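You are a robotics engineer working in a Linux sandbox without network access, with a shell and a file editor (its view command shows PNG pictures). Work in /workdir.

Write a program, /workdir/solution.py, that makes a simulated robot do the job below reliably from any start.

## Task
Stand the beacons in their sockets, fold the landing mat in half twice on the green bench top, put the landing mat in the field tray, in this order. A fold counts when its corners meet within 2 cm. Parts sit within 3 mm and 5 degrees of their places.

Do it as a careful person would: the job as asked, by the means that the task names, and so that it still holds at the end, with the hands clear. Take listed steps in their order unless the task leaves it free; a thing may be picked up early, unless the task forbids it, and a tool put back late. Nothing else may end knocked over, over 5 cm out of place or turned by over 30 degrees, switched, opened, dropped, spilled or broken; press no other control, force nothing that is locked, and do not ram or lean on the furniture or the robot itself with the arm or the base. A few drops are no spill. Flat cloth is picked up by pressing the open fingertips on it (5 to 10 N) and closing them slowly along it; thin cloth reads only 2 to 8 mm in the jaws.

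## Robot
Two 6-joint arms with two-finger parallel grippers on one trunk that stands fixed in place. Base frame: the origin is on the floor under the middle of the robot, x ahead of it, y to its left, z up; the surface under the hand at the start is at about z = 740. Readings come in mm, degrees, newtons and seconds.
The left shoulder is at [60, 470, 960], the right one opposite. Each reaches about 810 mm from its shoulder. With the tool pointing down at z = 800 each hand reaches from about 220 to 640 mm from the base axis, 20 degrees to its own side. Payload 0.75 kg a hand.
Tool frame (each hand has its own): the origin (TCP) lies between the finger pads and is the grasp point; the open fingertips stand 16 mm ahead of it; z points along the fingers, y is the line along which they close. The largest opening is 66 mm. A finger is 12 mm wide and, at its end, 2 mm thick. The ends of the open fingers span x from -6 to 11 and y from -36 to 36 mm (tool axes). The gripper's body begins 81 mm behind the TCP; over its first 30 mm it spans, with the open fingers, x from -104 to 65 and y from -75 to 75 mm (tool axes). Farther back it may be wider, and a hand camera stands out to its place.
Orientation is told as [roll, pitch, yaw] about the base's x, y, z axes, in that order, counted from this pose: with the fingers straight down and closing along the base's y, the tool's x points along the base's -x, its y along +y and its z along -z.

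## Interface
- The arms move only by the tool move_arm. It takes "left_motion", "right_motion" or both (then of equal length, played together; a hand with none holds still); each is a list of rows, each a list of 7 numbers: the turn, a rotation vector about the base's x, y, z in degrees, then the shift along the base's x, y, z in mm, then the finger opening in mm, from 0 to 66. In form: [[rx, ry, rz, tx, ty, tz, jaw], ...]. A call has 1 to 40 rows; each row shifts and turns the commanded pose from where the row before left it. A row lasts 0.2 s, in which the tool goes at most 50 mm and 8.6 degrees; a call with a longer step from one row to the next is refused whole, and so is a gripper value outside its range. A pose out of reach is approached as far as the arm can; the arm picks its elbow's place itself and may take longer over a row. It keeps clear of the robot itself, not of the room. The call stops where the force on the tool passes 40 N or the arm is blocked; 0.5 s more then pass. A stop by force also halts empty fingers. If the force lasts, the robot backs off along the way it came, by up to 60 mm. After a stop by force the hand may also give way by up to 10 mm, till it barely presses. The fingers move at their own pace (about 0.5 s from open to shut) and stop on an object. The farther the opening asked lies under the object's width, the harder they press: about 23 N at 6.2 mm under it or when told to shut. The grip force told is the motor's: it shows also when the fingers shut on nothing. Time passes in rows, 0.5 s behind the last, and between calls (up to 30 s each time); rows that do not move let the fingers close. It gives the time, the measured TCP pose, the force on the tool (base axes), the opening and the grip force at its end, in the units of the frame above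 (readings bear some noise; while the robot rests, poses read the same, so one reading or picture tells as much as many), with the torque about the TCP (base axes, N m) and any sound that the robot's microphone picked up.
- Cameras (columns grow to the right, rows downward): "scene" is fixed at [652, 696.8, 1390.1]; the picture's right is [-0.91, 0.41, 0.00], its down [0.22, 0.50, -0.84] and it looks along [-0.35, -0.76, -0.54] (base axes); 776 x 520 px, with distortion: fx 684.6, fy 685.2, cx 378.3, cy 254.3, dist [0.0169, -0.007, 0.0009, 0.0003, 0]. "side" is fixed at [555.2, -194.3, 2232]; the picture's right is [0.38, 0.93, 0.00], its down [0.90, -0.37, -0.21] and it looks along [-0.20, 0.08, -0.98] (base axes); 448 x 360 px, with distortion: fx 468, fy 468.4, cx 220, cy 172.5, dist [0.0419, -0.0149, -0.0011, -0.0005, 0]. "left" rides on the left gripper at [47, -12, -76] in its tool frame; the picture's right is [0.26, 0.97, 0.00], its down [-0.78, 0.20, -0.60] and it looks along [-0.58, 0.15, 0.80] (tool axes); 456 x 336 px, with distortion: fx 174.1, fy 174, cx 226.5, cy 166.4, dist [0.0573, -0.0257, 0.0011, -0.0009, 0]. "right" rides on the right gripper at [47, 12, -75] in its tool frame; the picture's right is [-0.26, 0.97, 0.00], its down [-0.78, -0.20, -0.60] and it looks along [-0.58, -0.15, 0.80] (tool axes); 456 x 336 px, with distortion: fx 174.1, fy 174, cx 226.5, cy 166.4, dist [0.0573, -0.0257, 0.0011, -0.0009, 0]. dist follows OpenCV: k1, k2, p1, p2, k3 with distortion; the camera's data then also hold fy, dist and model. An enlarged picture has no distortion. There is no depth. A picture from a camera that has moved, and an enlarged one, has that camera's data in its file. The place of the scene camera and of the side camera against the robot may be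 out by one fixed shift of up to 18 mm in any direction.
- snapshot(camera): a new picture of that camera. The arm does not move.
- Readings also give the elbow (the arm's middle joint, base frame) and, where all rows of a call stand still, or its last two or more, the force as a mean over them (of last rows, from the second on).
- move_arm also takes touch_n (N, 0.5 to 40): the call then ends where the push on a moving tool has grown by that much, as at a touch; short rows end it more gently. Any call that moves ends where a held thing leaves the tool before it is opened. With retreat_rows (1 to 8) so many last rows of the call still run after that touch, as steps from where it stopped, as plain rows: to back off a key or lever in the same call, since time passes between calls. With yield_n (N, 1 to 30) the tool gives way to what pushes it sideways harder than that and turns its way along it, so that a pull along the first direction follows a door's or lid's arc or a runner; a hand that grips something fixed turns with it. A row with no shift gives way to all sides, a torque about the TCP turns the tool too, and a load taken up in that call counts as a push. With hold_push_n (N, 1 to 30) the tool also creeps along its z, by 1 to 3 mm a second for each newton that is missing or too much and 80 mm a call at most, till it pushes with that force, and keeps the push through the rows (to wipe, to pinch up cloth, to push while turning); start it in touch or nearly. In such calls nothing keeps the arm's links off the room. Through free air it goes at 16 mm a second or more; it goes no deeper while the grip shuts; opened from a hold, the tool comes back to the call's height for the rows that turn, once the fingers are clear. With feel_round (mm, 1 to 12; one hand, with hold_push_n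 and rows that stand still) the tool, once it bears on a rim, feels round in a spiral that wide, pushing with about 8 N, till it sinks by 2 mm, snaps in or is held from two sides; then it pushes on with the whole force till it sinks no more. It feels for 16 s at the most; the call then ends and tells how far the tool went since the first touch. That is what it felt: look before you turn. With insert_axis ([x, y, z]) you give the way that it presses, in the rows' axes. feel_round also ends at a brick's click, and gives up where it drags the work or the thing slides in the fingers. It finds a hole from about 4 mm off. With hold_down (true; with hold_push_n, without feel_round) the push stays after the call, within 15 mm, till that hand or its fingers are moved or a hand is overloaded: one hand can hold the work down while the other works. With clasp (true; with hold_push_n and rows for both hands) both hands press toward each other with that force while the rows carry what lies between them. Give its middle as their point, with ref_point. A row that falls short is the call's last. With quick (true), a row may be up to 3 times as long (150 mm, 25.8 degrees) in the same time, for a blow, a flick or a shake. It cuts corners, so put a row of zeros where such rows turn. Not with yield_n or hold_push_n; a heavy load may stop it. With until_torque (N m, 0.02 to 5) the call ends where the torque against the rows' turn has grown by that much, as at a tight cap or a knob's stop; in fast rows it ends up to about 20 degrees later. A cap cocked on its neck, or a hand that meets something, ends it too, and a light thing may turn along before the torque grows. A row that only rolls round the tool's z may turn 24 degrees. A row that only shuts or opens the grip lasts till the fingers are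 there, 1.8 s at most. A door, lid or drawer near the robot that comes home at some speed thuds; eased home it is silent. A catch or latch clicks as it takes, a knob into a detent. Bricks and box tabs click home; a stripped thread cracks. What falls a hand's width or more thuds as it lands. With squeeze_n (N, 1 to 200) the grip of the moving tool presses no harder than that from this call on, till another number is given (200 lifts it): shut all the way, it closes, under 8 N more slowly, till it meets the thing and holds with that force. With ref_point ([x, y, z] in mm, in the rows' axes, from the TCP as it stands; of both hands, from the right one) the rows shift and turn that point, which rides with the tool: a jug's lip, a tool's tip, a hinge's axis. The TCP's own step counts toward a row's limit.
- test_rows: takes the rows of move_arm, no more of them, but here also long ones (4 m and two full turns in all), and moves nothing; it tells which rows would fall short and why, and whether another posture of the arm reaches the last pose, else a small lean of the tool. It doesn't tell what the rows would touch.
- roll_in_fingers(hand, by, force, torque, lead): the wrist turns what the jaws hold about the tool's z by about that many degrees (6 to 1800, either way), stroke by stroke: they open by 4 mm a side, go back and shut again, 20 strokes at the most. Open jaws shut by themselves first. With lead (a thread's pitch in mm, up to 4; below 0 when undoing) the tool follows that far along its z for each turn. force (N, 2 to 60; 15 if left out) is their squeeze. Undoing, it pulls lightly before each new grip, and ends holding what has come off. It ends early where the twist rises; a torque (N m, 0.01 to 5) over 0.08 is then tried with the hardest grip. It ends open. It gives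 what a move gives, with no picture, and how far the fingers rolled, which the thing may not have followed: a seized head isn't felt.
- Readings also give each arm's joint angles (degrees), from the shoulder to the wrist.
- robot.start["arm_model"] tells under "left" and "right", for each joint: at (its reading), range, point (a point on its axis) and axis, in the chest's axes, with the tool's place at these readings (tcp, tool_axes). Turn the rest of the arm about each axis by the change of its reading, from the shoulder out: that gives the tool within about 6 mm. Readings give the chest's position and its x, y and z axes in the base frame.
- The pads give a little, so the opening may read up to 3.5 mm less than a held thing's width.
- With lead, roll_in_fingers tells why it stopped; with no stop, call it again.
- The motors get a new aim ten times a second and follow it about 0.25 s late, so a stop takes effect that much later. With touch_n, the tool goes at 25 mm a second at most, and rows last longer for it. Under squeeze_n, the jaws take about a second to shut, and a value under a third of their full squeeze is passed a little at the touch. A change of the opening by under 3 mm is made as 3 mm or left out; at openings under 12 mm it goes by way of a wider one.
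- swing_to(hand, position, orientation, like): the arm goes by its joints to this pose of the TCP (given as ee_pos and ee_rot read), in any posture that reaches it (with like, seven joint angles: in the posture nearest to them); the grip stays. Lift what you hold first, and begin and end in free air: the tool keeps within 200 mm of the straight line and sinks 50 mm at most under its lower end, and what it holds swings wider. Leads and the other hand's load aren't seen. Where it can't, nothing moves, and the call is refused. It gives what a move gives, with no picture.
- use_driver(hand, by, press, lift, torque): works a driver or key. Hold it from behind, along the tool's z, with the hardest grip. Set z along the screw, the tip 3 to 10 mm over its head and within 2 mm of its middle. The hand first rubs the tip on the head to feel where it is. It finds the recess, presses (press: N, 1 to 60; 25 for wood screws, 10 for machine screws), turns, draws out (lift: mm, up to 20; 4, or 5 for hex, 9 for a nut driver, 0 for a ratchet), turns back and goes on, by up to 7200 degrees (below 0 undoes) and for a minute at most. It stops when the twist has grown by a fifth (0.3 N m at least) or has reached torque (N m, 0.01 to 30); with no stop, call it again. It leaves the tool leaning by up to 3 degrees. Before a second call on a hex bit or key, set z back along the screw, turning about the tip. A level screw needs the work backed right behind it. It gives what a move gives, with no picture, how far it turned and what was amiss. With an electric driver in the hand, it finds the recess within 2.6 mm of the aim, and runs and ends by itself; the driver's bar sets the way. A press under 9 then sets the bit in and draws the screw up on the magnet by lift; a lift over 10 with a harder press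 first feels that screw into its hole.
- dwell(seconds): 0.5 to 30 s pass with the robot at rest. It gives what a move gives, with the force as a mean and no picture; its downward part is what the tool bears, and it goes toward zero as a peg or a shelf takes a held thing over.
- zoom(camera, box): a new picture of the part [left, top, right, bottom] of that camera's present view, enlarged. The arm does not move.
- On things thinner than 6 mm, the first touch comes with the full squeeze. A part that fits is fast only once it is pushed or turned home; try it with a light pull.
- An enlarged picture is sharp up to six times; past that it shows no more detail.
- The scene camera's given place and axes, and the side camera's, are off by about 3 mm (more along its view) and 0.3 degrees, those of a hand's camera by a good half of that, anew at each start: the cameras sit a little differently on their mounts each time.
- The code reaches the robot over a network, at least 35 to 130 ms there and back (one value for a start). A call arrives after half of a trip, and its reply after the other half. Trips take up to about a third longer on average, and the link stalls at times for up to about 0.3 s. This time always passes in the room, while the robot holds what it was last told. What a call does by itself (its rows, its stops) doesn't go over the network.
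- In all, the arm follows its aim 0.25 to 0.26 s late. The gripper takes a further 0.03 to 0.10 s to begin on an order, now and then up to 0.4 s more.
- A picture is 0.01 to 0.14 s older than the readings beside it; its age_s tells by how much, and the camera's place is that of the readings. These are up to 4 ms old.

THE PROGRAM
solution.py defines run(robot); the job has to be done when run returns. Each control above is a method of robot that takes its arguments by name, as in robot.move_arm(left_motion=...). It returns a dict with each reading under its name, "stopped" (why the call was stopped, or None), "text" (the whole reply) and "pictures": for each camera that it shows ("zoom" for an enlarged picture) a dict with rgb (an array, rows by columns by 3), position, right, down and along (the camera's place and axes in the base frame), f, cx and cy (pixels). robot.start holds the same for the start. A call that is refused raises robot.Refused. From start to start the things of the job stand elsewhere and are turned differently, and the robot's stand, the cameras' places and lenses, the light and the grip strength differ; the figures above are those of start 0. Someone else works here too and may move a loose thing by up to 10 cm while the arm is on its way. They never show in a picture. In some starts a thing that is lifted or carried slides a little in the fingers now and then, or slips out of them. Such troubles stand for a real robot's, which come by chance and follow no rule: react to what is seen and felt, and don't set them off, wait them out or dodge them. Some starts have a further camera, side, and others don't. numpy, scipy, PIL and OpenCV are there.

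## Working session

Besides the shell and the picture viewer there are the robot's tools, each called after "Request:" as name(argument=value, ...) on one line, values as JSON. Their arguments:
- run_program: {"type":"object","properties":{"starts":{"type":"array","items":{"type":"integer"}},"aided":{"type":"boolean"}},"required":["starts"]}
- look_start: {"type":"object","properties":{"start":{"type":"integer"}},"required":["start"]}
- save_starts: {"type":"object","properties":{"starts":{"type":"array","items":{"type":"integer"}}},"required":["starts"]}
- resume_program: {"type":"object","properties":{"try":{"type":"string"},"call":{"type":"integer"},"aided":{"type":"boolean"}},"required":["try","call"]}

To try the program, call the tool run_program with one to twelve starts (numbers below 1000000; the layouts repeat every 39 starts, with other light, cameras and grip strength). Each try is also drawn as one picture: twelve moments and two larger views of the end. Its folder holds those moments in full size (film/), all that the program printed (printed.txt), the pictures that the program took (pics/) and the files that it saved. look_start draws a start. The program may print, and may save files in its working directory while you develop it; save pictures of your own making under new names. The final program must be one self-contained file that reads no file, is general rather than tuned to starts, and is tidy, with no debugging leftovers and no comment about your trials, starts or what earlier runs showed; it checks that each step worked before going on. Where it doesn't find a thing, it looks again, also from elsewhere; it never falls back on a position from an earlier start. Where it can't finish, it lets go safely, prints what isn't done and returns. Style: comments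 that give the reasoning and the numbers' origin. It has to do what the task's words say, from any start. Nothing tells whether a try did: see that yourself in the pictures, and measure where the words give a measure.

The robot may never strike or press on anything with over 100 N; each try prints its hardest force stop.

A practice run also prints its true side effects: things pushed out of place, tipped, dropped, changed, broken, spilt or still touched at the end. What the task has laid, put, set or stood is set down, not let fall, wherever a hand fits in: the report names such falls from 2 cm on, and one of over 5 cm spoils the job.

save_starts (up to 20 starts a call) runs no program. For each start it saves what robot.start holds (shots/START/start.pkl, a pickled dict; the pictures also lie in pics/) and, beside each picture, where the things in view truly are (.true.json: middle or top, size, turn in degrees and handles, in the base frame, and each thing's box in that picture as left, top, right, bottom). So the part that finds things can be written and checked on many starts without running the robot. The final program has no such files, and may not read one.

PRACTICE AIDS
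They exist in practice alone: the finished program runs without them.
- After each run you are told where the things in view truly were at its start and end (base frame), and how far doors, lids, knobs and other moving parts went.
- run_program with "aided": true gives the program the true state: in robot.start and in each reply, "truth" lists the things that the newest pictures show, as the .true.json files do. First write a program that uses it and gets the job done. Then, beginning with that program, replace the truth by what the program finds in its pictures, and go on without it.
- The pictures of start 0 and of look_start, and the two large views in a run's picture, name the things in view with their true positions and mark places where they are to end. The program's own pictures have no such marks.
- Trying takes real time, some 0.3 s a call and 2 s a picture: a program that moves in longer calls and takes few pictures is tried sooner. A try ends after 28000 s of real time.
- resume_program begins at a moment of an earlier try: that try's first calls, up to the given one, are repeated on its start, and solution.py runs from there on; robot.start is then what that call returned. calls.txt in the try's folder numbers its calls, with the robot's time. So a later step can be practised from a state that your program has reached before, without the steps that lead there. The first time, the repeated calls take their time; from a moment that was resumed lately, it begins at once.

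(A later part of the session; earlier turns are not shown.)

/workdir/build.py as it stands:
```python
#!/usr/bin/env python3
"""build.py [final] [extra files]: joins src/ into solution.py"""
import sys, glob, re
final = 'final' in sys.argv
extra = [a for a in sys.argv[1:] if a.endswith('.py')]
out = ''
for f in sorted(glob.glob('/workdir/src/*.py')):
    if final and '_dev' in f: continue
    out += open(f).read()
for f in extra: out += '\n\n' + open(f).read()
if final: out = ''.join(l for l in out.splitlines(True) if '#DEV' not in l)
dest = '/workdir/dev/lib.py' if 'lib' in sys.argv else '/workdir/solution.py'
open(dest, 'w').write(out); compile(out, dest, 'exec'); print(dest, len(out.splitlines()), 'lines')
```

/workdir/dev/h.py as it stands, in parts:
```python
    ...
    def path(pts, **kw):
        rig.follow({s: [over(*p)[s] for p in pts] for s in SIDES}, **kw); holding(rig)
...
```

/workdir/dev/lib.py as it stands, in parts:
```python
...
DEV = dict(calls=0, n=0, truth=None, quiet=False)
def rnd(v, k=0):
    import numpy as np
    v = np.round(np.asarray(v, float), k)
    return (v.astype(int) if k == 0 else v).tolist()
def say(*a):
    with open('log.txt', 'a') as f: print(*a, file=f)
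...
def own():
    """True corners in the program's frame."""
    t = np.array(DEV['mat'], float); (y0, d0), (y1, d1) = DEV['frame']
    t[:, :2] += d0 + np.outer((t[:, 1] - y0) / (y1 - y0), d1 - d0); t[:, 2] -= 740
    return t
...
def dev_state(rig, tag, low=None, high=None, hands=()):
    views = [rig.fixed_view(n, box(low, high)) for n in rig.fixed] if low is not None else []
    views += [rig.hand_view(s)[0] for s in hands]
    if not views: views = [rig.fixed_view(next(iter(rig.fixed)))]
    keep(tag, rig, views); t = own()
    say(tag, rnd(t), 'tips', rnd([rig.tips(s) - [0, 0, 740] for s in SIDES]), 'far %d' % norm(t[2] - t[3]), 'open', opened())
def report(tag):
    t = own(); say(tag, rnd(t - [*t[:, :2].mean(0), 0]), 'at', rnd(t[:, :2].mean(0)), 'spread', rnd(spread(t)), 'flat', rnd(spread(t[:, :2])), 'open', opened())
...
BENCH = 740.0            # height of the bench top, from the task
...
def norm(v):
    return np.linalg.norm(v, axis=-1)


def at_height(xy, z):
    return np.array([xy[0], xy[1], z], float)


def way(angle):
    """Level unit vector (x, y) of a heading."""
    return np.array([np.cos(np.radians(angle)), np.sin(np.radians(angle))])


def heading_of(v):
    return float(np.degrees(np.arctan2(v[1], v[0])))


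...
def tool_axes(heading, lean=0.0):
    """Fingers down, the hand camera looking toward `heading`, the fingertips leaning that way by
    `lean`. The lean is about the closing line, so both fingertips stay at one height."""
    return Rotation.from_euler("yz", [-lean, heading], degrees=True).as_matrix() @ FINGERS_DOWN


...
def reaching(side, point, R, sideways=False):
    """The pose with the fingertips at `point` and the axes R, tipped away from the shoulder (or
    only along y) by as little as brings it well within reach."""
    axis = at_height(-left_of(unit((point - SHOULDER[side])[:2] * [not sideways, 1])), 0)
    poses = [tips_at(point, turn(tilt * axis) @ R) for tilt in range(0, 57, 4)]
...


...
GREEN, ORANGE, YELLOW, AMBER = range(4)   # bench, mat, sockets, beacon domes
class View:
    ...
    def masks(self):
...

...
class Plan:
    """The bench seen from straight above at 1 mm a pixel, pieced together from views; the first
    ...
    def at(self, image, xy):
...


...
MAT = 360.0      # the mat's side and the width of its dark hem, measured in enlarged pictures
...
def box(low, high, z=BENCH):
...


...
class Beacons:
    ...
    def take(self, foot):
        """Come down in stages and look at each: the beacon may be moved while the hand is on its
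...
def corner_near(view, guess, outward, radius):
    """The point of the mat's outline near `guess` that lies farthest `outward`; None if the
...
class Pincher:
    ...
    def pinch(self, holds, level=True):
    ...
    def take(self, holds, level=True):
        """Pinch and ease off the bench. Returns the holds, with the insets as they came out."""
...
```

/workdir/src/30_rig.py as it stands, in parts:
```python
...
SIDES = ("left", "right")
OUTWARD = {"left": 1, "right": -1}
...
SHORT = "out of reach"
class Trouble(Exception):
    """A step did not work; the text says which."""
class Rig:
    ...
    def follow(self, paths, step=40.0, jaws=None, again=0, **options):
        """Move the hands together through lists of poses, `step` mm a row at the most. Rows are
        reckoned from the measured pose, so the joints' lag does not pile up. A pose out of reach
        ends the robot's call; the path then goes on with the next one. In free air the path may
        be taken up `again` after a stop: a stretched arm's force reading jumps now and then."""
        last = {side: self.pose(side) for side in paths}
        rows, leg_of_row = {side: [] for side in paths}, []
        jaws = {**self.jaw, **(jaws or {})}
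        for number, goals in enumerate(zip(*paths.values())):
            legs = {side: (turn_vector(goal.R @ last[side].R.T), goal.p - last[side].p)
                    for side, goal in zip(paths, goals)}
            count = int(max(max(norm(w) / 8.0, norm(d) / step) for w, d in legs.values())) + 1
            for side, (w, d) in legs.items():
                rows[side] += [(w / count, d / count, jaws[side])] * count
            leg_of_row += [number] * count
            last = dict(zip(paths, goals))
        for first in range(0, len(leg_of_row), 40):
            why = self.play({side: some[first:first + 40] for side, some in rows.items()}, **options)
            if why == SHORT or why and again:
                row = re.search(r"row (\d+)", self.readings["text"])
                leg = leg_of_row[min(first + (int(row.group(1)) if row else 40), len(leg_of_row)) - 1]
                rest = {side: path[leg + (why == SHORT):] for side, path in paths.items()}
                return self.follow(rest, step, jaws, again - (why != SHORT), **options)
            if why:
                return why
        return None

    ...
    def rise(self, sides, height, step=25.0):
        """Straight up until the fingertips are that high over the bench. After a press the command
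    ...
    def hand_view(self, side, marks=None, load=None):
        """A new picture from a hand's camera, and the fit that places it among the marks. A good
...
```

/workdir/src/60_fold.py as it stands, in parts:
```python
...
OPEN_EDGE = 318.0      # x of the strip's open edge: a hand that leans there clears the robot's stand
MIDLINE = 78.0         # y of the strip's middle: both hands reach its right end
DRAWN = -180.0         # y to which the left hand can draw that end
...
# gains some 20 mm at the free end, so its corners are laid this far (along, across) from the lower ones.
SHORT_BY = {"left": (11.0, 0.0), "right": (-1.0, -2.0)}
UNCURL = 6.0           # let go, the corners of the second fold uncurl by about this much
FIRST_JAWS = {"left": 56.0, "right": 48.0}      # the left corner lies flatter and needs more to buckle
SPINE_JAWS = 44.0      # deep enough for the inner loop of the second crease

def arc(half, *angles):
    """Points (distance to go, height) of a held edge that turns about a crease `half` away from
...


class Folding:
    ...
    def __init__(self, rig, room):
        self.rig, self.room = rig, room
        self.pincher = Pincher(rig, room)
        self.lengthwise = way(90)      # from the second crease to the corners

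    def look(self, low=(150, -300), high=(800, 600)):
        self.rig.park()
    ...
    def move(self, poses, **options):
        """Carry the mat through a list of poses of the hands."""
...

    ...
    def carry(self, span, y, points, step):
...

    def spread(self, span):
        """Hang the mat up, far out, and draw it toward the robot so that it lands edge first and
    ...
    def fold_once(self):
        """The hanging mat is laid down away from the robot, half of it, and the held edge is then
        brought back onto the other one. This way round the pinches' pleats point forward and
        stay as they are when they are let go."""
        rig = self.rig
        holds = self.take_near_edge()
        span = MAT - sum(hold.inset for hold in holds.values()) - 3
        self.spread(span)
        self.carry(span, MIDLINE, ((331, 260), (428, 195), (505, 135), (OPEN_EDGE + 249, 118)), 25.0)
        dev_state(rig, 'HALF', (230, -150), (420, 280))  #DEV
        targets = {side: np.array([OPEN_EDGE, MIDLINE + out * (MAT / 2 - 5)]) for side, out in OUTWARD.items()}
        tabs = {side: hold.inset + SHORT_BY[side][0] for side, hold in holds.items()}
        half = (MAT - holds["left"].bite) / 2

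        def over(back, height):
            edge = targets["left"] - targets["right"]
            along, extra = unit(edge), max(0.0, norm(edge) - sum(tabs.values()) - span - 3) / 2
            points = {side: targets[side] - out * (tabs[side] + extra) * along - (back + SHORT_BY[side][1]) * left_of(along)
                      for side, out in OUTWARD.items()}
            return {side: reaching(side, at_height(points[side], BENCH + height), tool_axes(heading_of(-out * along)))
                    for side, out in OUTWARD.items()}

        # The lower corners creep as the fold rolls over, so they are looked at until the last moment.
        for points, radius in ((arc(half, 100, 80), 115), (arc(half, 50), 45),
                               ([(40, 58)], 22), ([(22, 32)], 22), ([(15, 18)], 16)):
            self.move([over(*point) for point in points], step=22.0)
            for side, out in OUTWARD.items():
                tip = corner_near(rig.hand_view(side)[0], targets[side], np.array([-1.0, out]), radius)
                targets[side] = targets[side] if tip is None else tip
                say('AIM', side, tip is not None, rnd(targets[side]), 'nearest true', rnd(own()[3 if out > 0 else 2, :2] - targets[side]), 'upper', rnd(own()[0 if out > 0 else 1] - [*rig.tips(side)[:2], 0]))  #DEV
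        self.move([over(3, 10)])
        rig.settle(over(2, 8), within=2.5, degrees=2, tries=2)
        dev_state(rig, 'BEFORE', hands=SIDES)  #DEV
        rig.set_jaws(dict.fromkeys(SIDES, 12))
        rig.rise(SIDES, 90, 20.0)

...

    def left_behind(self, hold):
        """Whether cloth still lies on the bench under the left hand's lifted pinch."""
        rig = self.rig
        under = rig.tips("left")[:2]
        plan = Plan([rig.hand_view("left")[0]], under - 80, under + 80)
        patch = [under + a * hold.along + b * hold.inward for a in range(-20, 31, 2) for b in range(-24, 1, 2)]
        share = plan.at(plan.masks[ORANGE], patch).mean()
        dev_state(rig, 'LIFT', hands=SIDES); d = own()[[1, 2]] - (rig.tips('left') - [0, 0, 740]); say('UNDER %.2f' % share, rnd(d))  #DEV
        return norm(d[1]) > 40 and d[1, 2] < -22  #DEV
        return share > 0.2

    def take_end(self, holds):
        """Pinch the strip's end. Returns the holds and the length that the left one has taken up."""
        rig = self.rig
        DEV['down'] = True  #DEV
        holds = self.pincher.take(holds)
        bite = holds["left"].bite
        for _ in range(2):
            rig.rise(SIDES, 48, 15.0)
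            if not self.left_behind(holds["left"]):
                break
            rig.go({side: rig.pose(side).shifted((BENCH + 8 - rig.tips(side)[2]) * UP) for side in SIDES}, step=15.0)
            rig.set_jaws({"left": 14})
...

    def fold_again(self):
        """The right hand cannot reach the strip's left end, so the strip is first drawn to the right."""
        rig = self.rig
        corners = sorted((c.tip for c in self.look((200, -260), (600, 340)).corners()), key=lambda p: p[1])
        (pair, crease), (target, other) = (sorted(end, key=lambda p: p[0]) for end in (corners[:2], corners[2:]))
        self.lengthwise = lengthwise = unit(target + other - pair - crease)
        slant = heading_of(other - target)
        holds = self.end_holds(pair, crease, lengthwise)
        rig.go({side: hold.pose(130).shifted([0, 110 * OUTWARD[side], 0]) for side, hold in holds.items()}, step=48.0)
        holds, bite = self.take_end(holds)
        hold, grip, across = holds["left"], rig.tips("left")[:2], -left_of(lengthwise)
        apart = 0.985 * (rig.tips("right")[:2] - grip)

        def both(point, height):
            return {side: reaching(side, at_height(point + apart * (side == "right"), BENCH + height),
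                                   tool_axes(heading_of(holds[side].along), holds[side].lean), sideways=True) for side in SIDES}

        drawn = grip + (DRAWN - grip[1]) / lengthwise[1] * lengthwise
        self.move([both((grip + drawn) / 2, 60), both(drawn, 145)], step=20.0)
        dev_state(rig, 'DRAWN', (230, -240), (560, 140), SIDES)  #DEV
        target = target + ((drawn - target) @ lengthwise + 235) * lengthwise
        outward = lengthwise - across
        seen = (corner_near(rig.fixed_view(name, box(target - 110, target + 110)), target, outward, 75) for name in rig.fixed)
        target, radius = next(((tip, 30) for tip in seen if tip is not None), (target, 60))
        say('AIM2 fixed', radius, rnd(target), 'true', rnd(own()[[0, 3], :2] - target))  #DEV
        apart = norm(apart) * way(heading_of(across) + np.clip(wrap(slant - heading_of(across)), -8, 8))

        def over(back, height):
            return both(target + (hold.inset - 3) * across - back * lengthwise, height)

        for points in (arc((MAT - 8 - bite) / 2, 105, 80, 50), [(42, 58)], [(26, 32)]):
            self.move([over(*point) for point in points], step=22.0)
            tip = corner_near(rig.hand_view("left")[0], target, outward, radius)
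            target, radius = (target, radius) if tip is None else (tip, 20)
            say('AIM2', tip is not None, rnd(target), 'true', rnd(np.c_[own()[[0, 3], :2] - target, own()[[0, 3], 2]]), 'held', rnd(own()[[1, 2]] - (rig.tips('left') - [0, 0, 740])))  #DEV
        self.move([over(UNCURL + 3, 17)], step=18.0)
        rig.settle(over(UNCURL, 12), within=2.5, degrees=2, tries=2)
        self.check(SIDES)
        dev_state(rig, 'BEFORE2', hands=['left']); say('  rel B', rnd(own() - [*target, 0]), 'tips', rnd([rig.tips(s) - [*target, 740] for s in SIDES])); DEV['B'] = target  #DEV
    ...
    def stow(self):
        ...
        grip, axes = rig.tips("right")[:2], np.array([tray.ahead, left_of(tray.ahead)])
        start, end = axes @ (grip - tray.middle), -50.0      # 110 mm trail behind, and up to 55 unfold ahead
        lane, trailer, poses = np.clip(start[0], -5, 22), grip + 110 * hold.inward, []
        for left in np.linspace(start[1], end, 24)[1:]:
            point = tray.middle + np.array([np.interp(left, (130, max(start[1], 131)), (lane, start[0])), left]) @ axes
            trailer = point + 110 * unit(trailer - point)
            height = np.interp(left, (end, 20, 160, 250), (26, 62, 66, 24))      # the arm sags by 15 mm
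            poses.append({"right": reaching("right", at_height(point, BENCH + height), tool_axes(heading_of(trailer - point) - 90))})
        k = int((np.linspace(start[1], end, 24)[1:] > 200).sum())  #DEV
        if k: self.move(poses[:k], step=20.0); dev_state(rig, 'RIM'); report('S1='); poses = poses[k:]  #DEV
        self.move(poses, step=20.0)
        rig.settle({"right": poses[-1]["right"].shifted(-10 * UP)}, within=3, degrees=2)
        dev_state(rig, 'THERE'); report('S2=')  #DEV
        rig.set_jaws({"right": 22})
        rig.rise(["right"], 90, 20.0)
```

```bash
cd /workdir && cp src/60_fold.py dev/old_60_050.py && grep -h "^F2 holds" runs/04[4-9]*/log.txt runs/050*/log.txt | cut -c1-150 | tail -40; grep -n -A14 "^AIM2 fixed" runs/050_start216/log.txt | cut -c1-260 | head -40; cat dev/t6.py | head -50
```

```text
F2 holds [[326, -122], [452, -117]] [36, 0] gap 41 spare [-5, 58] stand 30
F2 holds [[326, -120], [443, -134]] [40, 0] gap 43 spare [9, 74] stand 28
F2 holds [[337, -110], [455, -114]] [40, 0] gap 43 spare [7, 53] stand 39
F2 holds [[298, -129], [422, -141]] [32, 0] gap 31 spare [9, 93] stand 8
F2 holds [[340, -105], [466, -109]] [40, 0] gap 49 spare [11, 42] stand 42
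F2 holds [[325, -122], [454, -129]] [40, 0] gap 52 spare [4, 63] stand 27
F2 holds [[328, -123], [454, -126]] [40, 0] gap 50 spare [2, 61] stand 30
F2 holds [[328, -123], [454, -126]] [40, 0] gap 50 spare [2, 61] stand 30
F2 holds [[318, -99], [441, -116]] [24, -8] gap 21 spare [24, 43] stand 37
F2 holds [[314, -134], [429, -152]] [40, 0] gap 42 spare [13, 94] stand 17
F2 holds [[309, -99], [430, -115]] [16, -20] gap 22 spare [21, 21] stand 41
F2 holds [[343, -118], [461, -123]] [40, 0] gap 42 spare [-4, 55] stand 44
F2 holds [[297, -99], [427, -106]] [20, -12] gap 21 spare [36, 41] stand 25
F2 holds [[309, -116], [427, -109]] [36, 0] gap 35 spare [9, 69] stand 14
F2 holds [[311, -126], [424, -139]] [40, 0] gap 40 spare [9, 90] stand 13
F2 holds [[338, -110], [455, -103]] [36, 0] gap 34 spare [2, 46] stand 41
F2 holds [[300, -107], [414, -106]] [28, -8] gap 21 spare [25, 55] stand 14
F2 holds [[315, -71], [440, -86]] [24, -8] gap 22 spare [49, 23] stand 34
F2 holds [[341, -104], [453, -99]] [40, 0] gap 38 spare [12, 44] stand 43
F2 holds [[311, -101], [422, -117]] [28, -8] gap 20 spare [32, 58] stand 25
F2 holds [[345, -44], [446, -62]] [36, 0] gap 23 spare [68, 22] stand 50
F2 holds [[325, -106], [444, -107]] [28, 4] gap 20 spare [15, 65] stand 39
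F2 holds [[353, -119], [464, -109]] [40, 0] gap 38 spare [-7, 43] stand 54
F2 holds [[354, -121], [465, -101]] [40, 0] gap 38 spare [-10, 38] stand 54
F2 holds [[358, -120], [464, -93]] [40, 0] gap 35 spare [-11, 33] stand 54
F2 holds [[334, -102], [459, -99]] [28, 0] [-2, -2] gap 23 spare [15, 39] stand 48
F2 holds [[324, -113], [437, -113]] [28, -12] [-6, -1] gap 23 spare [14, 32] stand 38
F2 holds [[341, -131], [454, -92]] [40, 0] [-15, 5] gap 31 spare [17, 40] stand 45
F2 holds [[325, -104], [441, -100]] [28, -8] [-3, -3] gap 23 spare [17, 32] stand 39
F2 holds [[315, -104], [434, -119]] [24, -12] [-5, -5] gap 24 spare [19, 39] stand 34
F2 holds [[310, -119], [435, -127]] [32, 0] [-7, -2] gap 28 spare [16, 75] stand 20
F2 holds [[343, -101], [442, -57]] [36, 0] [-10, -10] gap 21 spare [31, 20] stand 49
F2 holds [[279, -112], [401, -148]] [20, -12] [-21, -16] gap 17 spare [32, 85] stand 9
F2 holds [[332, -102], [453, -112]] [24, -12] [-4, -4] gap 26 spare [15, 20] stand 51
F2 holds [[346, -97], [466, -52]] [20, 0] [-6, -6] gap 8 spare [12, 1] stand 71
F2 holds [[325, -106], [454, -109]] [24, -8] [-8, -3] gap 22 spare [18, 29] stand 44
F2 holds [[352, -132], [465, -92]] [40, 0] [-18, 2] gap 31 spare [17, 32] stand 54
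F2 holds [[316, -99], [442, -114]] [20, -12] [-6, -6] gap 22 spare [21, 30] stand 41
F2 holds [[337, -108], [461, -110]] [28, 0] [-7, -2] gap 20 spare [16, 45] stand 51
F2 holds [[363, -117], [476, -90]] [36, 0] [-14, 1] gap 25 spare [18, 22] stand 66
417:AIM2 fixed 30 [342, 19] true [[-1, -2], [8, 3]]
418-  TEXT 8 rows: left joints allow a turn about the tool's z of: [250.0, -100.0] / right joints allow a turn about the tool's z of: [130.0, -210.0] / stops so far: 1, the hardest at 45 N / stopped in row 4 (right hand): the force on the tool passed its limit
419- 272 t=274 l [344.0,-158.3,892.1] [-31.8,-23.2,8.2] F[-4,11,0] o1.9 g20 | r [470.2,-156.5,897.5] [1.2,11.7,-3.9] F[11,7,1] o2.5 g21  stopped in row 4 (right hand): the force on the tool passed its limit at 45 N (the readings are from after the 
420-  TEXT 6 rows: left joints allow a turn about the tool's z of: [240.0, -100.0] / right joints allow a turn about the tool's z of: [130.0, -210.0] / stops so far: 2, the hardest at 45 N / stopped in row 3 (right hand): the force on the tool passed its limit
421- 273 t=275 l [344.7,-150.3,889.0] [-28.9,-23.4,7.1] F[2,-7,2] o1.9 g20 | r [472.6,-146.5,902.7] [3.7,11.4,-3.6] F[5,4,0] o2.5 g20  stopped in row 3 (right hand): the force on the tool passed its limit at 40 N (the readings are from after the 
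422- 274 t=277 l [353.3,-67.7,850.2] [-4.9,-23.2,-1.4] F[-1,0,0] o1.9 g20 | r [483.6,-70.5,874.8] [21.5,12.1,0.4] F[0,0,-1] o2.5 g21  stopped in row 6 (left hand): the force on the tool passed its limit at 115 N (the readings are from after the 
423-  TRUE mat [[332, 5, 741], [353, -63, 844], [341, -62, 837], [341, 14, 741]] top 875.0 open 0.15
424-  corner d71 [340, -1] was [342, 19]
425-AIM2 True [340, -1] true [[-4, -1, 1], [5, 8, 1]] held [[-3, -1, 8], [-15, 0, 1]]
426- 276 t=278 l [353.3,-67.9,850.2] [-4.9,-23.2,-1.4] F[6,-5,0] o1.9 g20 | r [483.6,-70.6,874.8] [21.4,12.1,0.4] F[0,4,0] o2.5 g20  stopped in row 3 (left hand): the force on the tool passed its limit at 54 N (the readings are from after the  
427-  TEXT 4 rows: left joints allow a turn about the tool's z of: [240.0, -100.0] / right joints allow a turn about the tool's z of: [140.0, -210.0] / stops so far: 5, the hardest at 115 N / stopped in row 3 (left hand): the force on the tool passed its limit
428- 277 t=279 l [353.5,-66.8,848.1] [-4.7,-23.3,-1.4] F[4,-8,2] o1.9 g20 | r [483.7,-68.7,867.0] [21.5,12.2,0.3] F[0,1,0] o2.5 g20  stopped in row 3 (left hand): the force on the tool passed its limit at 54 N (the readings are from after the  
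429- 278 t=281 l [353.7,-59.8,836.7] [-3.0,-23.4,-2.4] F[0,0,0] o1.9 g20 | r [484.6,-63.4,862.0] [22.7,11.9,0.8] F[-10,-6,-2] o2.5 g20  stopped in row 3 (left hand): the force on the tool passed its limit at 51 N (the readings are from after the  
430-  TRUE mat [[331, 3, 741], [354, -54, 830], [341, -54, 823], [340, 13, 741]] top 862.0 open 0.15
431-  corner d72 [339, -1] was [340, -1]
import sys, glob, re, numpy as np
exec(open('/workdir/dev/lib.py').read())
def P(p,e): return Pose(np.array(p,float), Rotation.from_euler('xyz',e,degrees=True).as_matrix()@FINGERS_DOWN)
for r in ('042','043','044','045','050'):
    for d in sorted(glob.glob('/workdir/runs/%s_start*' % r)):
        on = False; rows = []; stops = 0
        for l in open(d + '/log.txt'):
            if l.startswith('DRAWN'): on = True
            if l.startswith('BEFORE2'): break
            m = re.match(r' \d+ t=\d+ l (\[.*?\]) (\[.*?\]) F(\[.*?\]).*\| r (\[.*?\]) (\[.*?\]) F(\[.*?\])', l)
            if m:
                g = [np.array(eval(x)) for x in m.groups()]; a, b = P(g[0], g[1]), P(g[3], g[4]); ta, tb = a.p + 16 * a.R[:, 2], b.p + 16 * b.R[:, 2]
                row = (gap_between(a, b), norm(ta - tb), g[2][0], g[5][0], reach_to_spare('right', b), g[4][0])
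                if on: rows.append(row); stops += 'passed' in l
                else: last = row
        if rows: rows = np.array(rows); print(d[14:].replace('_start', '/'), 'STOPS' * (stops > 0), 'gap', rnd(rows[:, 0]), 'apart', rnd(last[1]), rnd(rows[:, 1]), 'rFx', rnd(rows[:, 3]), 'roll', rnd(rows[:, 5].max()))
```

```bash
cd /workdir && ./build.py lib >/dev/null && python3 - <<'E'
import glob,re
for r in ('040','041','042','043','044','045','046','050'):
    for d in sorted(glob.glob('/workdir/runs/%s_start*' % r)):
        try: L=open(d+'/log.txt').read().splitlines()
        except: continue
        h=None; on=False; n=0; seen=False
        for l in L:
            if l.startswith('F2 holds'): h=l
            if l.startswith('DRAWN'): on=True; seen=True
            if l.startswith('BEFORE2'): on=False
            if on and 'passed its limit' in l and not l.startswith('  TEXT'): n+=1
        if h and seen: print(d[14:].replace('_start','/'), n, h[9:110])
E
```

```text
041/1 0 [[478, 112], [372, 119]] [0, -34] gap 28 spare [39, -25] stand 17
041/11 0 [[441, 106], [327, 102]] [0, -22] gap 15 spare [61, 4] stand 7
041/14 0 [[471, 68], [345, 67]] [0, -18] gap 20 spare [15, 20] stand 21
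041/16 0 [[492, 76], [379, 86]] [0, -34] gap 35 spare [5, 3] stand 24
041/17 0 [[453, 102], [329, 80]] [-4, -18] gap 25 spare [39, 20] stand 18
041/19 0 [[435, 93], [307, 96]] [-4, -14] gap 22 spare [46, 9] stand 9
041/20 0 [[483, 79], [376, 80]] [4, -34] gap 22 spare [23, 20] stand 24
041/24 0 [[420, 91], [310, 71]] [-16, -14] gap 23 spare [24, 34] stand 12
041/3 0 [[464, 83], [357, 83]] [-4, -26] gap 21 spare [19, 7] stand 14
041/33 0 [[469, 78], [364, 78]] [-4, -30] gap 26 spare [12, 17] stand 16
041/6 0 [[466, 80], [356, 80]] [-4, -26] gap 24 spare [15, 12] stand 14
041/7 0 [[457, 80], [378, 63]] [-8, -34] gap 14 spare [10, 33] stand 26
042/1 0 [[325, -97], [442, -115]] [20, -16] gap 21 spare [21, 21] stand 50
042/11 0 [[308, -109], [429, -116]] [28, 0] gap 20 spare [16, 72] stand 22
042/14 0 [[316, -107], [434, -128]] [28, -8] gap 25 spare [17, 56] stand 30
042/16 0 [[334, -116], [447, -113]] [36, 0] gap 31 spare [0, 58] stand 38
042/17 0 [[337, -110], [451, -118]] [36, 0] gap 32 spare [15, 57] stand 42
042/19 0 [[338, -110], [456, -112]] [40, 0] gap 43 spare [6, 51] stand 40
042/20 2 [[322, -63], [441, -80]] [28, 0] gap 20 spare [69, 36] stand 38
042/24 0 [[323, -116], [447, -113]] [40, 0] gap 48 spare [8, 57] stand 25
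042/3 0 [[304, -135], [431, -151]] [40, 0] gap 51 spare [4, 93] stand 6
042/33 0 [[325, -108], [445, -118]] [40, 0] gap 44 spare [13, 62] stand 27
042/6 0 [[327, -103], [445, -116]] [20, -16] gap 21 spare [16, 20] stand 52
042/7 0 [[343, -98], [463, -103]] [36, 0] gap 35 spare [11, 40] stand 45
043/1 0 [[357, -100], [467, -114]] [40, 0] gap 36 spare [12, 44] stand 54
043/14 0 [[333, -114], [459, -117]] [36, 0] gap 40 spare [2, 52] stand 37
043/16 0 [[334, -100], [447, -115]] [24, -16] gap 26 spare [16, 16] stand 53
043/17 0 [[341, -113], [453, -124]] [40, 0] gap 38 spare [8, 61] stand 43
043/19 0 [[313, -112], [441, -126]] [28, 0] gap 25 spare [16, 70] stand 27
043/20 0 [[325, -112], [447, -122]] [32, 0] gap 29 spare [15, 63] stand 34
043/24 0 [[327, -115], [448, -122]] [40, 0] gap 46 spare [12, 63] stand 29
043/3 0 [[333, -105], [461, -116]] [32, 0] gap 33 spare [15, 49] stand 42
043/33 0 [[341, -115], [464, -132]] [40, 0] gap 47 spare [10, 58] stand 43
043/6 0 [[331, -110], [449, -120]] [32, 0] gap 27 spare [16, 60] stand 40
043/7 0 [[337, -117], [457, -127]] [40, 0] gap 45 spare [6, 60] stand 39
044/1 0 [[321, -102], [446, -113]] [24, -8] gap 21 spare [14, 37] stand 40
044/11 0 [[298, -107], [424, -126]] [20, -12] gap 22 spare [20, 52] stand 23
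044/16 0 [[326, -120], [443, -134]] [40, 0] gap 43 spare [9, 74] stand 28
044/17 0 [[337, -110], [455, -114]] [40, 0] gap 43 spare [7, 53] stand 39
044/19 0 [[298, -129], [422, -141]] [32, 0] gap 31 spare [9, 93] stand 8
044/20 0 [[340, -105], [466, -109]] [40, 0] gap 49 spare [11, 42] stand 42
044/3 0 [[318, -99], [441, -116]] [24, -8] gap 21 spare [24, 43] stand 37
044/33 0 [[314, -134], [429, -152]] [40, 0] gap 42 spare [13, 94] stand 17
044/6 3 [[309, -99], [430, -115]] [16, -20] gap 22 spare [21, 21] stand 41
044/7 0 [[343, -118], [461, -123]] [40, 0] gap 42 spare [-4, 55] stand 44
045/195 0 [[297, -99], [427, -106]] [20, -12] gap 21 spare [36, 41] stand 25
045/197 0 [[309, -116], [427, -109]] [36, 0] gap 35 spare [9, 69] stand 14
045/203 0 [[311, -126], [424, -139]] [40, 0] gap 40 spare [9, 90] stand 13
045/205 0 [[338, -110], [455, -103]] [36, 0] gap 34 spare [2, 46] stand 41
045/207 0 [[300, -107], [414, -106]] [28, -8] gap 21 spare [25, 55] stand 14
045/213 0 [[315, -71], [440, -86]] [24, -8] gap 22 spare [49, 23] stand 34
045/216 0 [[341, -104], [453, -99]] [40, 0] gap 38 spare [12, 44] stand 43
045/218 0 [[311, -101], [422, -117]] [28, -8] gap 20 spare [32, 58] stand 25
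045/223 0 [[345, -44], [446, -62]] [36, 0] gap 23 spare [68, 22] stand 50
045/224 0 [[325, -106], [444, -107]] [28, 4] gap 20 spare [15, 65] stand 39
050/195 0 [[334, -102], [459, -99]] [28, 0] [-2, -2] gap 23 spare [15, 39] stand 48
050/197 0 [[341, -131], [454, -92]] [40, 0] [-15, 5] gap 31 spare [17, 40] stand 45
050/199 0 [[325, -104], [441, -100]] [28, -8] [-3, -3] gap 23 spare [17, 32] stand 39
050/203 0 [[315, -104], [434, -119]] [24, -12] [-5, -5] gap 24 spare [19, 39] stand 34
050/205 0 [[310, -119], [435, -127]] [32, 0] [-7, -2] gap 28 spare [16, 75] stand 20
050/207 1 [[343, -101], [442, -57]] [36, 0] [-10, -10] gap 21 spare [31, 20] stand 49
050/213 0 [[279, -112], [401, -148]] [20, -12] [-21, -16] gap 17 spare [32, 85] stand 9
050/216 6 [[332, -102], [453, -112]] [24, -12] [-4, -4] gap 26 spare [15, 20] stand 51
050/218 0 [[346, -97], [466, -52]] [20, 0] [-6, -6] gap 8 spare [12, 1] stand 71
050/223 0 [[352, -132], [465, -92]] [40, 0] [-18, 2] gap 31 spare [17, 32] stand 54
050/224 0 [[316, -99], [442, -114]] [20, -12] [-6, -6] gap 22 spare [21, 30] stand 41
050/233 0 [[363, -117], [476, -90]] [36, 0] [-14, 1] gap 25 spare [18, 22] stand 66
```

```bash
cd /workdir && python3 - <<'E'
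import glob,re, numpy as np
rows=[]
for r in ('042','043','044','045','050'):
    for d in sorted(glob.glob('/workdir/runs/%s_start*' % r)):
        L=open(d+'/log.txt').read().splitlines()
        h=[l for l in L if l.startswith('F2 holds')]; f=[l for l in L if l.startswith('F2=')]
        if h and f:
            lean=eval(re.search(r'\]\] (\[.*?\])',h[-1]).group(1)); s=int(re.search(r'flat (\d+)',f[-1]).group(1))
            rows.append((lean[0],s))
rows=np.array(rows)
for a,b in ((16,24),(28,32),(36,40)):
    m=(rows[:,0]>=a)&(rows[:,0]<=b); print(a,b,sorted(rows[m,1].tolist()))
E
```

```text
16 24 [23, 25, 25, 28, 29, 36, 37, 43, 48, 72, 113, 114, 116, 128]
28 32 [10, 14, 21, 25, 27, 29, 31, 34, 72, 93, 100, 110, 120, 131]
36 40 [16, 17, 20, 24, 26, 26, 27, 27, 28, 29, 30, 36, 40, 45, 58, 65, 74, 79, 102, 103, 106, 112, 118, 125, 133, 154, 182]
```

```bash
cd /workdir && python3 - <<'E'
import re
def sub(path, a, b, n=1):
    s = open(path).read(); assert s.count(a) >= 1, (path, a[:60]); assert n != 1 or s.count(a) == 1, ('multi', a[:60]); open(path, 'w').write(s.replace(a, b))
R = 'src/30_rig.py'; F = 'src/60_fold.py'; M = 'src/70_main.py'
sub(R, '''be taken up `again` after a stop: a stretched arm's force reading jumps now and then."""''',
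       '''be taken up `again` after a stop, since a stretched arm's force reading jumps now and then;
        it then goes half as fast, which halves the push if something was in the way after all."""''')
sub(R, 'count = int(max(max(norm(w) / 8.0, norm(d) / step) for w, d in legs.values())) + 1',
       'count = int(max(max(norm(w) / min(8.0, 0.4 * step), norm(d) / step) for w, d in legs.values())) + 1')
sub(R, '''                rest = {side: path[leg + (why == SHORT):] for side, path in paths.items()}
                return self.follow(rest, step, jaws, again - (why != SHORT), **options)
''', '''                if why == SHORT:
                    return self.follow({side: path[leg + 1:] for side, path in paths.items()}, step, jaws, again, **options)
                return self.follow({side: path[leg:] for side, path in paths.items()}, step / 2, jaws, again - 1, **options)
''')
sub(F, '"right": (-1.0, -2.0)}', '"right": (7.0, -2.0)}')
sub(F, '''        self.lengthwise = way(90)      # from the second crease to the corners
''', '''        self.lengthwise = way(90)      # from the second crease to the corners
        self.fresh_end = True          # the strip's end has not yet been pinched
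''')
sub(F, '''        self.spread(span)
        self.carry(span, MIDLINE, ((331, 260), (428, 195), (505, 135), (OPEN_EDGE + 249, 118)), 25.0)
        dev_state(rig, 'HALF', (230, -150), (420, 280))  #DEV
        targets = {side: np.array([OPEN_EDGE, MIDLINE + out * (MAT / 2 - 5)]) for side, out in OUTWARD.items()}
        tabs =''', '''        planned = {side: np.array([OPEN_EDGE, MIDLINE + out * (MAT / 2 - 5)]) for side, out in OUTWARD.items()}
        targets = dict(planned)
        tabs =''')
sub(F, '''        # The lower corners creep as the fold rolls over, so they are looked at until the last moment.
        for points, radius in ((arc(half, 100, 80), 115), (arc(half, 50), 45),
                               ([(40, 58)], 22), ([(22, 32)], 22), ([(15, 18)], 16)):
            self.move([over(*point) for point in points], step=22.0)
            for side, out in OUTWARD.items():
                tip = corner_near(rig.hand_view(side)[0], targets[side], np.array([-1.0, out]), radius)
                targets[side] = targets[side] if tip is None else tip
                say('AIM', side, tip is not None, rnd(targets[side]), 'nearest true', rnd(own()[3 if out > 0 else 2, :2] - targets[side]), 'upper', rnd(own()[0 if out > 0 else 1] - [*rig.tips(side)[:2], 0]))  #DEV
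''', '''        def aim(points, radius):
            """Go on through the points and look at the lower corners; tells whether both were seen."""
            self.move([over(*point) for point in points], step=22.0)
            tips = {side: corner_near(rig.hand_view(side)[0], targets[side], np.array([-1.0, out]), radius)
                    for side, out in OUTWARD.items()}
            targets.update({side: tip for side, tip in tips.items() if tip is not None})
            for side, out in OUTWARD.items(): say('AIM', side, tips[side] is not None, rnd(targets[side]), 'nearest true', rnd(own()[3 if out > 0 else 2, :2] - targets[side]), 'upper', rnd(own()[0 if out > 0 else 1] - [*rig.tips(side)[:2], 0]))  #DEV
            return all(tip is not None for tip in tips.values())

        # A lower edge that is well short of the mat's width has a pleat or a corner tucked under.
        # The mat is then spread anew, with less asked of it each time.
        for lacking in (20, 27, 38, MAT):
            self.spread(span)
            self.carry(span, MIDLINE, ((331, 260), (428, 195), (505, 135), (OPEN_EDGE + 249, 118)), 25.0)
            dev_state(rig, 'HALF', (230, -150), (420, 280))  #DEV
            targets.update(planned)
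            if aim(arc(half, 100, 80), 115) and targets["left"][1] - targets["right"][1] > MAT - lacking:
                break
            say('RESPREAD', rnd(targets["left"] - targets["right"]))  #DEV
        # The lower corners creep as the fold rolls over, so they are looked at until the last moment.
        for points, radius in ((arc(half, 50), 45), ([(40, 58)], 22), ([(22, 32)], 22), ([(15, 18)], 16)):
            aim(points, radius)
''')
s = open(F).read()
a = s.index('    def left_behind(self, hold):'); b = s.index('    def fold_again(self):')
s = s[:a] + '''    def left_behind(self, hold):
        """Whether the lower layer still lies on the bench under the left hand's lifted pinch. It then
        fills 0.4 or more of a patch just outside the edge; lifted along, it fills under 0.2."""
        rig = self.rig
        under = rig.tips("left")[:2]
        plan = Plan([rig.hand_view("left")[0]], under - 80, under + 80)
        patch = [under + a * hold.along + b * hold.inward for a in range(-15, 16, 2) for b in range(-14, 5, 2)]
        dev_state(rig, 'LIFT', hands=SIDES); d = own()[[1, 2]] - (rig.tips('left') - [0, 0, 740]); say('UNDER %.2f' % plan.at(plan.masks[ORANGE], patch).mean(), rnd(d))  #DEV
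        return plan.at(plan.masks[ORANGE], patch).mean() > 0.28

    def take_end(self, holds):
        """Pinch both layers at the strip's end. Each pinch crumples it, so a second one has to do."""
        DEV['down'] = True  #DEV
        holds = self.pincher.take(holds)
        DEV['down'] = False  #DEV
        self.rig.rise(SIDES, 48, 15.0)
        fresh, self.fresh_end = self.fresh_end, False
        if fresh and self.left_behind(holds["left"]):
            raise Trouble("the pinch missed the lower layer")
        return holds

''' + s[b:]
open(F, 'w').write(s)
sub(F, '''        holds, bite = self.take_end(holds)
''', '''        holds = self.take_end(holds)
''')
sub(F, '''        slant = heading_of(other - target)
''', '''        slant, length = heading_of(other - target), (target - pair) @ lengthwise
''')
sub(F, '''        def both(point, height):
            return {side: reaching(side, at_height(point + apart * (side == "right"), BENCH + height),
                                   tool_axes(heading_of(holds[side].along), holds[side].lean), sideways=True) for side in SIDES}

        drawn = grip + (DRAWN - grip[1]) / lengthwise[1] * lengthwise
        self.move([both((grip + drawn) / 2, 60), both(drawn, 145)], step=20.0)
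''', '''        def both(point, height, leans=CARRY_LEANS):
            return {side: reaching(side, at_height(point + apart * (side == "right"), BENCH + height),
                                   tool_axes(heading_of(holds[side].along), leans[side]), sideways=True) for side in SIDES}

        drawn, free = grip + (DRAWN - grip[1]) / lengthwise[1] * lengthwise, max(length, 250) - hold.bite
        self.move([both((grip + drawn) / 2, 60, {side: holds[side].lean for side in SIDES}), both(drawn, 145)], step=20.0)
''')
sub(F, '''        target = target + ((drawn - target) @ lengthwise + 235) * lengthwise
''', '''        trails = np.sqrt(free**2 - 140**2) - 15      # a straight line down to the bench, less the sag
        target = target + ((drawn - target) @ lengthwise + trails) * lengthwise
''')
sub(F, 'box(target - 110, target + 110)), target, outward, 75)', 'box(target - 130, target + 130)), target, outward, 100)')
sub(F, 'arc((MAT - 8 - bite) / 2, 105, 80, 50)', 'arc(free / 2 + 5, 105, 80, 50)')
sub(F, '''SPINE_JAWS =''', '''CARRY_LEANS = {"left": 40.0, "right": 0.0}      # 40 mm between the hands, even while they tip sideways
SPINE_JAWS =''')
sub(F, '''        if k: self.move(poses[:k], step=20.0); dev_state(rig, 'RIM'); report('S1='); poses = poses[k:]  #DEV
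''', '')
sub(F, '''        k = int((np.linspace(start[1], end, 24)[1:] > 200).sum())  #DEV
''', '')
E
grep -h "^F2 holds\|^mat " runs/050_start195/log.txt runs/050_start203/log.txt runs/050_start224/log.txt| cut -c1-140; grep -l "passed its limit" runs/050*/log.txt; grep -h -B3 "passed its limit" runs/050_start{195,197,199,203,205,213,218,223,224,233}/log.txt | grep -v TEXT | cut -c1-220 | head -40
```

```text
mat [[640, 169], [595, 390], [245, 322], [313, -7]] area 0.81 True
mat [[641, 170], [593, 390], [245, 322], [312, -6]] area 0.81 True
mat [[472, -101], [481, 240], [324, 241], [310, -102]] area 0.43 True
mat [[472, -99], [479, 242], [324, 241], [310, -101]] area 0.43 True
F2 holds [[334, -102], [459, -99]] [28, 0] [-2, -2] gap 23 spare [15, 39] stand 48
mat [[482, -89], [463, 46], [308, 29], [315, -99]] area 0.19 True
mat [[621, 16], [610, 247], [257, 225], [282, -109]] area 0.80 True
mat [[622, 17], [609, 248], [256, 222], [285, -111]] area 0.81 True
mat [[447, -121], [472, 218], [322, 189], [290, -99]] area 0.41 True
mat [[447, -120], [471, 218], [324, 191], [291, -102]] area 0.40 True
F2 holds [[315, -104], [434, -119]] [24, -12] [-5, -5] gap 24 spare [19, 39] stand 34
mat [[473, -92], [439, 50], [314, 19], [314, -105]] area 0.18 True
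mat [[472, -91], [438, 53], [309, 13], [313, -102]] area 0.18 True
mat [[467, -80], [419, 55], [313, 21], [318, -98]] area 0.16 True
mat [[497, -554], [515, -417], [382, -379], [343, -537]] area 0.21 True
mat [[498, -554], [518, -420], [381, -377], [331, -528]] area 0.21 True
mat [[621, 55], [704, 271], [334, 369], [255, 40]] area 0.82 True
mat [[622, 55], [704, 272], [334, 369], [254, 42]] area 0.82 True
mat [[457, -114], [482, 224], [334, 234], [291, -96]] area 0.44 True
mat [[455, -115], [482, 223], [337, 239], [292, -96]] area 0.44 True
F2 holds [[316, -99], [442, -114]] [20, -12] [-6, -6] gap 22 spare [21, 30] stand 41
mat [[456, -107], [466, 20], [317, 48], [286, -100]] area 0.21 True
mat [[456, -104], [461, 23], [308, 41], [286, -98]] area 0.20 True
mat [[457, -106], [458, 24], [302, 31], [288, -108]] area 0.20 True
mat [[508, -549], [496, -393], [352, -399], [340, -548]] area 0.22 True
mat [[509, -549], [500, -393], [346, -401], [339, -548]] area 0.22 True
runs/050_start207/log.txt
runs/050_start213/log.txt
runs/050_start216/log.txt
  fit d74 right [0.0,-0.4,-0.2] [0,-2,0] sd[0.2,0.4,0.4,1,1,1] 128/253
 318 t=330 r [395.2,-347.1,788.0] [-3.5,-0.0,-60.7] F[1,1,6] o65.1 g0   
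 319 t=331 r [396.3,-346.8,786.2] [-2.6,-0.1,-60.6] F[1,-1,24] o63.8 g0   
 320 t=332 r [397.3,-346.6,785.8] [-1.6,-0.3,-60.5] F[-2,-2,8] o64.5 g0  stopped in row 1 (right hand): the force on the tool passed its limit at 45 N (the readings are from after the 
```

```bash
cd /workdir && sed -i 's/slant, length = heading_of(other - target), (target - pair) @ lengthwise/slant, length = heading_of(other - target), norm(target + other - pair - crease) \/ 2/' src/60_fold.py && for f in $(grep -l "passed its limit" runs/04[2-6]*/log.txt); do awk -v f=$f '/^TAKEN/{on=1} /^THERE/{on=0} on&&/passed its limit/&&!/TEXT/{print f; print p2; print p1; print $0} {if($0 ~ /^ [0-9]+ t=/){p2=p1;p1=$0}}' $f | cut -c1-230; done; grep -h -A3 "^S0=" runs/050_start{203,224,205}/log.txt | cut -c1-200
```

```text
runs/042_start20/log.txt
 288 t=273 r [397.3,-66.8,768.0] [0.3,0.4,-3.2] F[-1,-2,-5] o2.2 g20   
 289 t=274 r [401.6,-62.4,778.2] [1.8,-0.7,-2.6] F[5,7,-3] o2.2 g20   
 291 t=276 r [401.9,-72.6,779.8] [1.2,-0.5,-2.5] F[-5,-20,-6] o2.2 g20  stopped in row 4 (right hand): the force on the tool passed its limit at 79 N (the readings are from after the 
runs/042_start20/log.txt
 289 t=274 r [401.6,-62.4,778.2] [1.8,-0.7,-2.6] F[5,7,-3] o2.2 g20   
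 291 t=276 r [401.9,-72.6,779.8] [1.2,-0.5,-2.5] F[-5,-20,-6] o2.2 g20  stopped in row 4 (right hand): the force on the tool passed its limit at 79 N (the readings are from after the 
 292 t=276 r [401.5,-73.3,779.1] [1.2,-0.4,-2.6] F[0,-1,-1] o2.2 g20  stopped in row 3 (right hand): the force on the tool passed its limit at 45 N (the readings are from after the 
runs/044_start16/log.txt
 308 t=325 r [390.5,-79.3,767.8] [0.5,0.3,5.9] F[1,2,-5] o1.9 g18   
 309 t=326 r [393.2,-75.9,775.0] [1.2,-0.3,6.0] F[-1,0,-5] o1.9 g18   
 311 t=327 r [401.1,-147.5,787.8] [1.0,-0.4,6.0] F[-6,-13,-1] o1.9 g18  stopped in row 7 (right hand): the force on the tool passed its limit at 59 N (the readings are from after the 
runs/044_start16/log.txt
 309 t=326 r [393.2,-75.9,775.0] [1.2,-0.3,6.0] F[-1,0,-5] o1.9 g18   
 311 t=327 r [401.1,-147.5,787.8] [1.0,-0.4,6.0] F[-6,-13,-1] o1.9 g18  stopped in row 7 (right hand): the force on the tool passed its limit at 59 N (the readings are from after the 
 312 t=329 r [400.3,-164.1,782.9] [0.5,0.3,6.3] F[-7,-6,2] o1.9 g18  stopped in row 4 (right hand): the force on the tool passed its limit at 40 N (the readings are from after the 
S0= [[4, 21, 10], [13, -30, 13], [-12, -1, 10], [-5, 11, 3]] at [329, -4] spread 52 flat 52 open 0.13
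 294 t=273 r [413.4,-230.1,808.5] [1.5,-0.8,6.3] F[7,6,-5] o2.1 g20   
  TRUE mat [[359, -139, 751], [369, -186, 773], [343, -164, 756], [355, -146, 740]] top 813.0 open 0.12
RIM [[358, -144, 11], [368, -191, 33], [342, -169, 16], [354, -151, 0]] tips [[238, 622, 308], [414, -230, 52]] far 26 open 0.12
--
S0= [[-12, 10, 3], [10, -16, 9], [2, -8, 16], [0, 14, 0]] at [308, -1] spread 34 flat 33 open 0.17
 266 t=278 r [411.4,-246.2,814.0] [1.9,0.0,9.3] F[7,5,-4] o2.0 g20   
  TRUE mat [[321, -164, 740], [339, -176, 762], [332, -165, 762], [327, -157, 740]] top 821.0 open 0.15
RIM [[323, -173, 0], [341, -185, 22], [334, -174, 22], [329, -166, 0]] tips [[236, 623, 307], [411, -246, 58]] far 23 open 0.15
--
S0= [[3, 9, 0], [-6, -1, 24], [-9, -5, 6], [11, -4, 0]] at [292, 15] spread 30 flat 20 open 0.15
 290 t=278 r [402.9,-233.7,808.9] [1.2,-0.2,11.9] F[8,5,-4] o2.1 g20   
  TRUE mat [[332, -150, 740], [322, -156, 761], [322, -165, 740], [339, -164, 740]] top 819.0 open 0.14
RIM [[333, -149, 0], [323, -155, 21], [323, -164, 0], [340, -163, 0]] tips [[236, 627, 306], [403, -233, 53]] far 17 open 0.14
```

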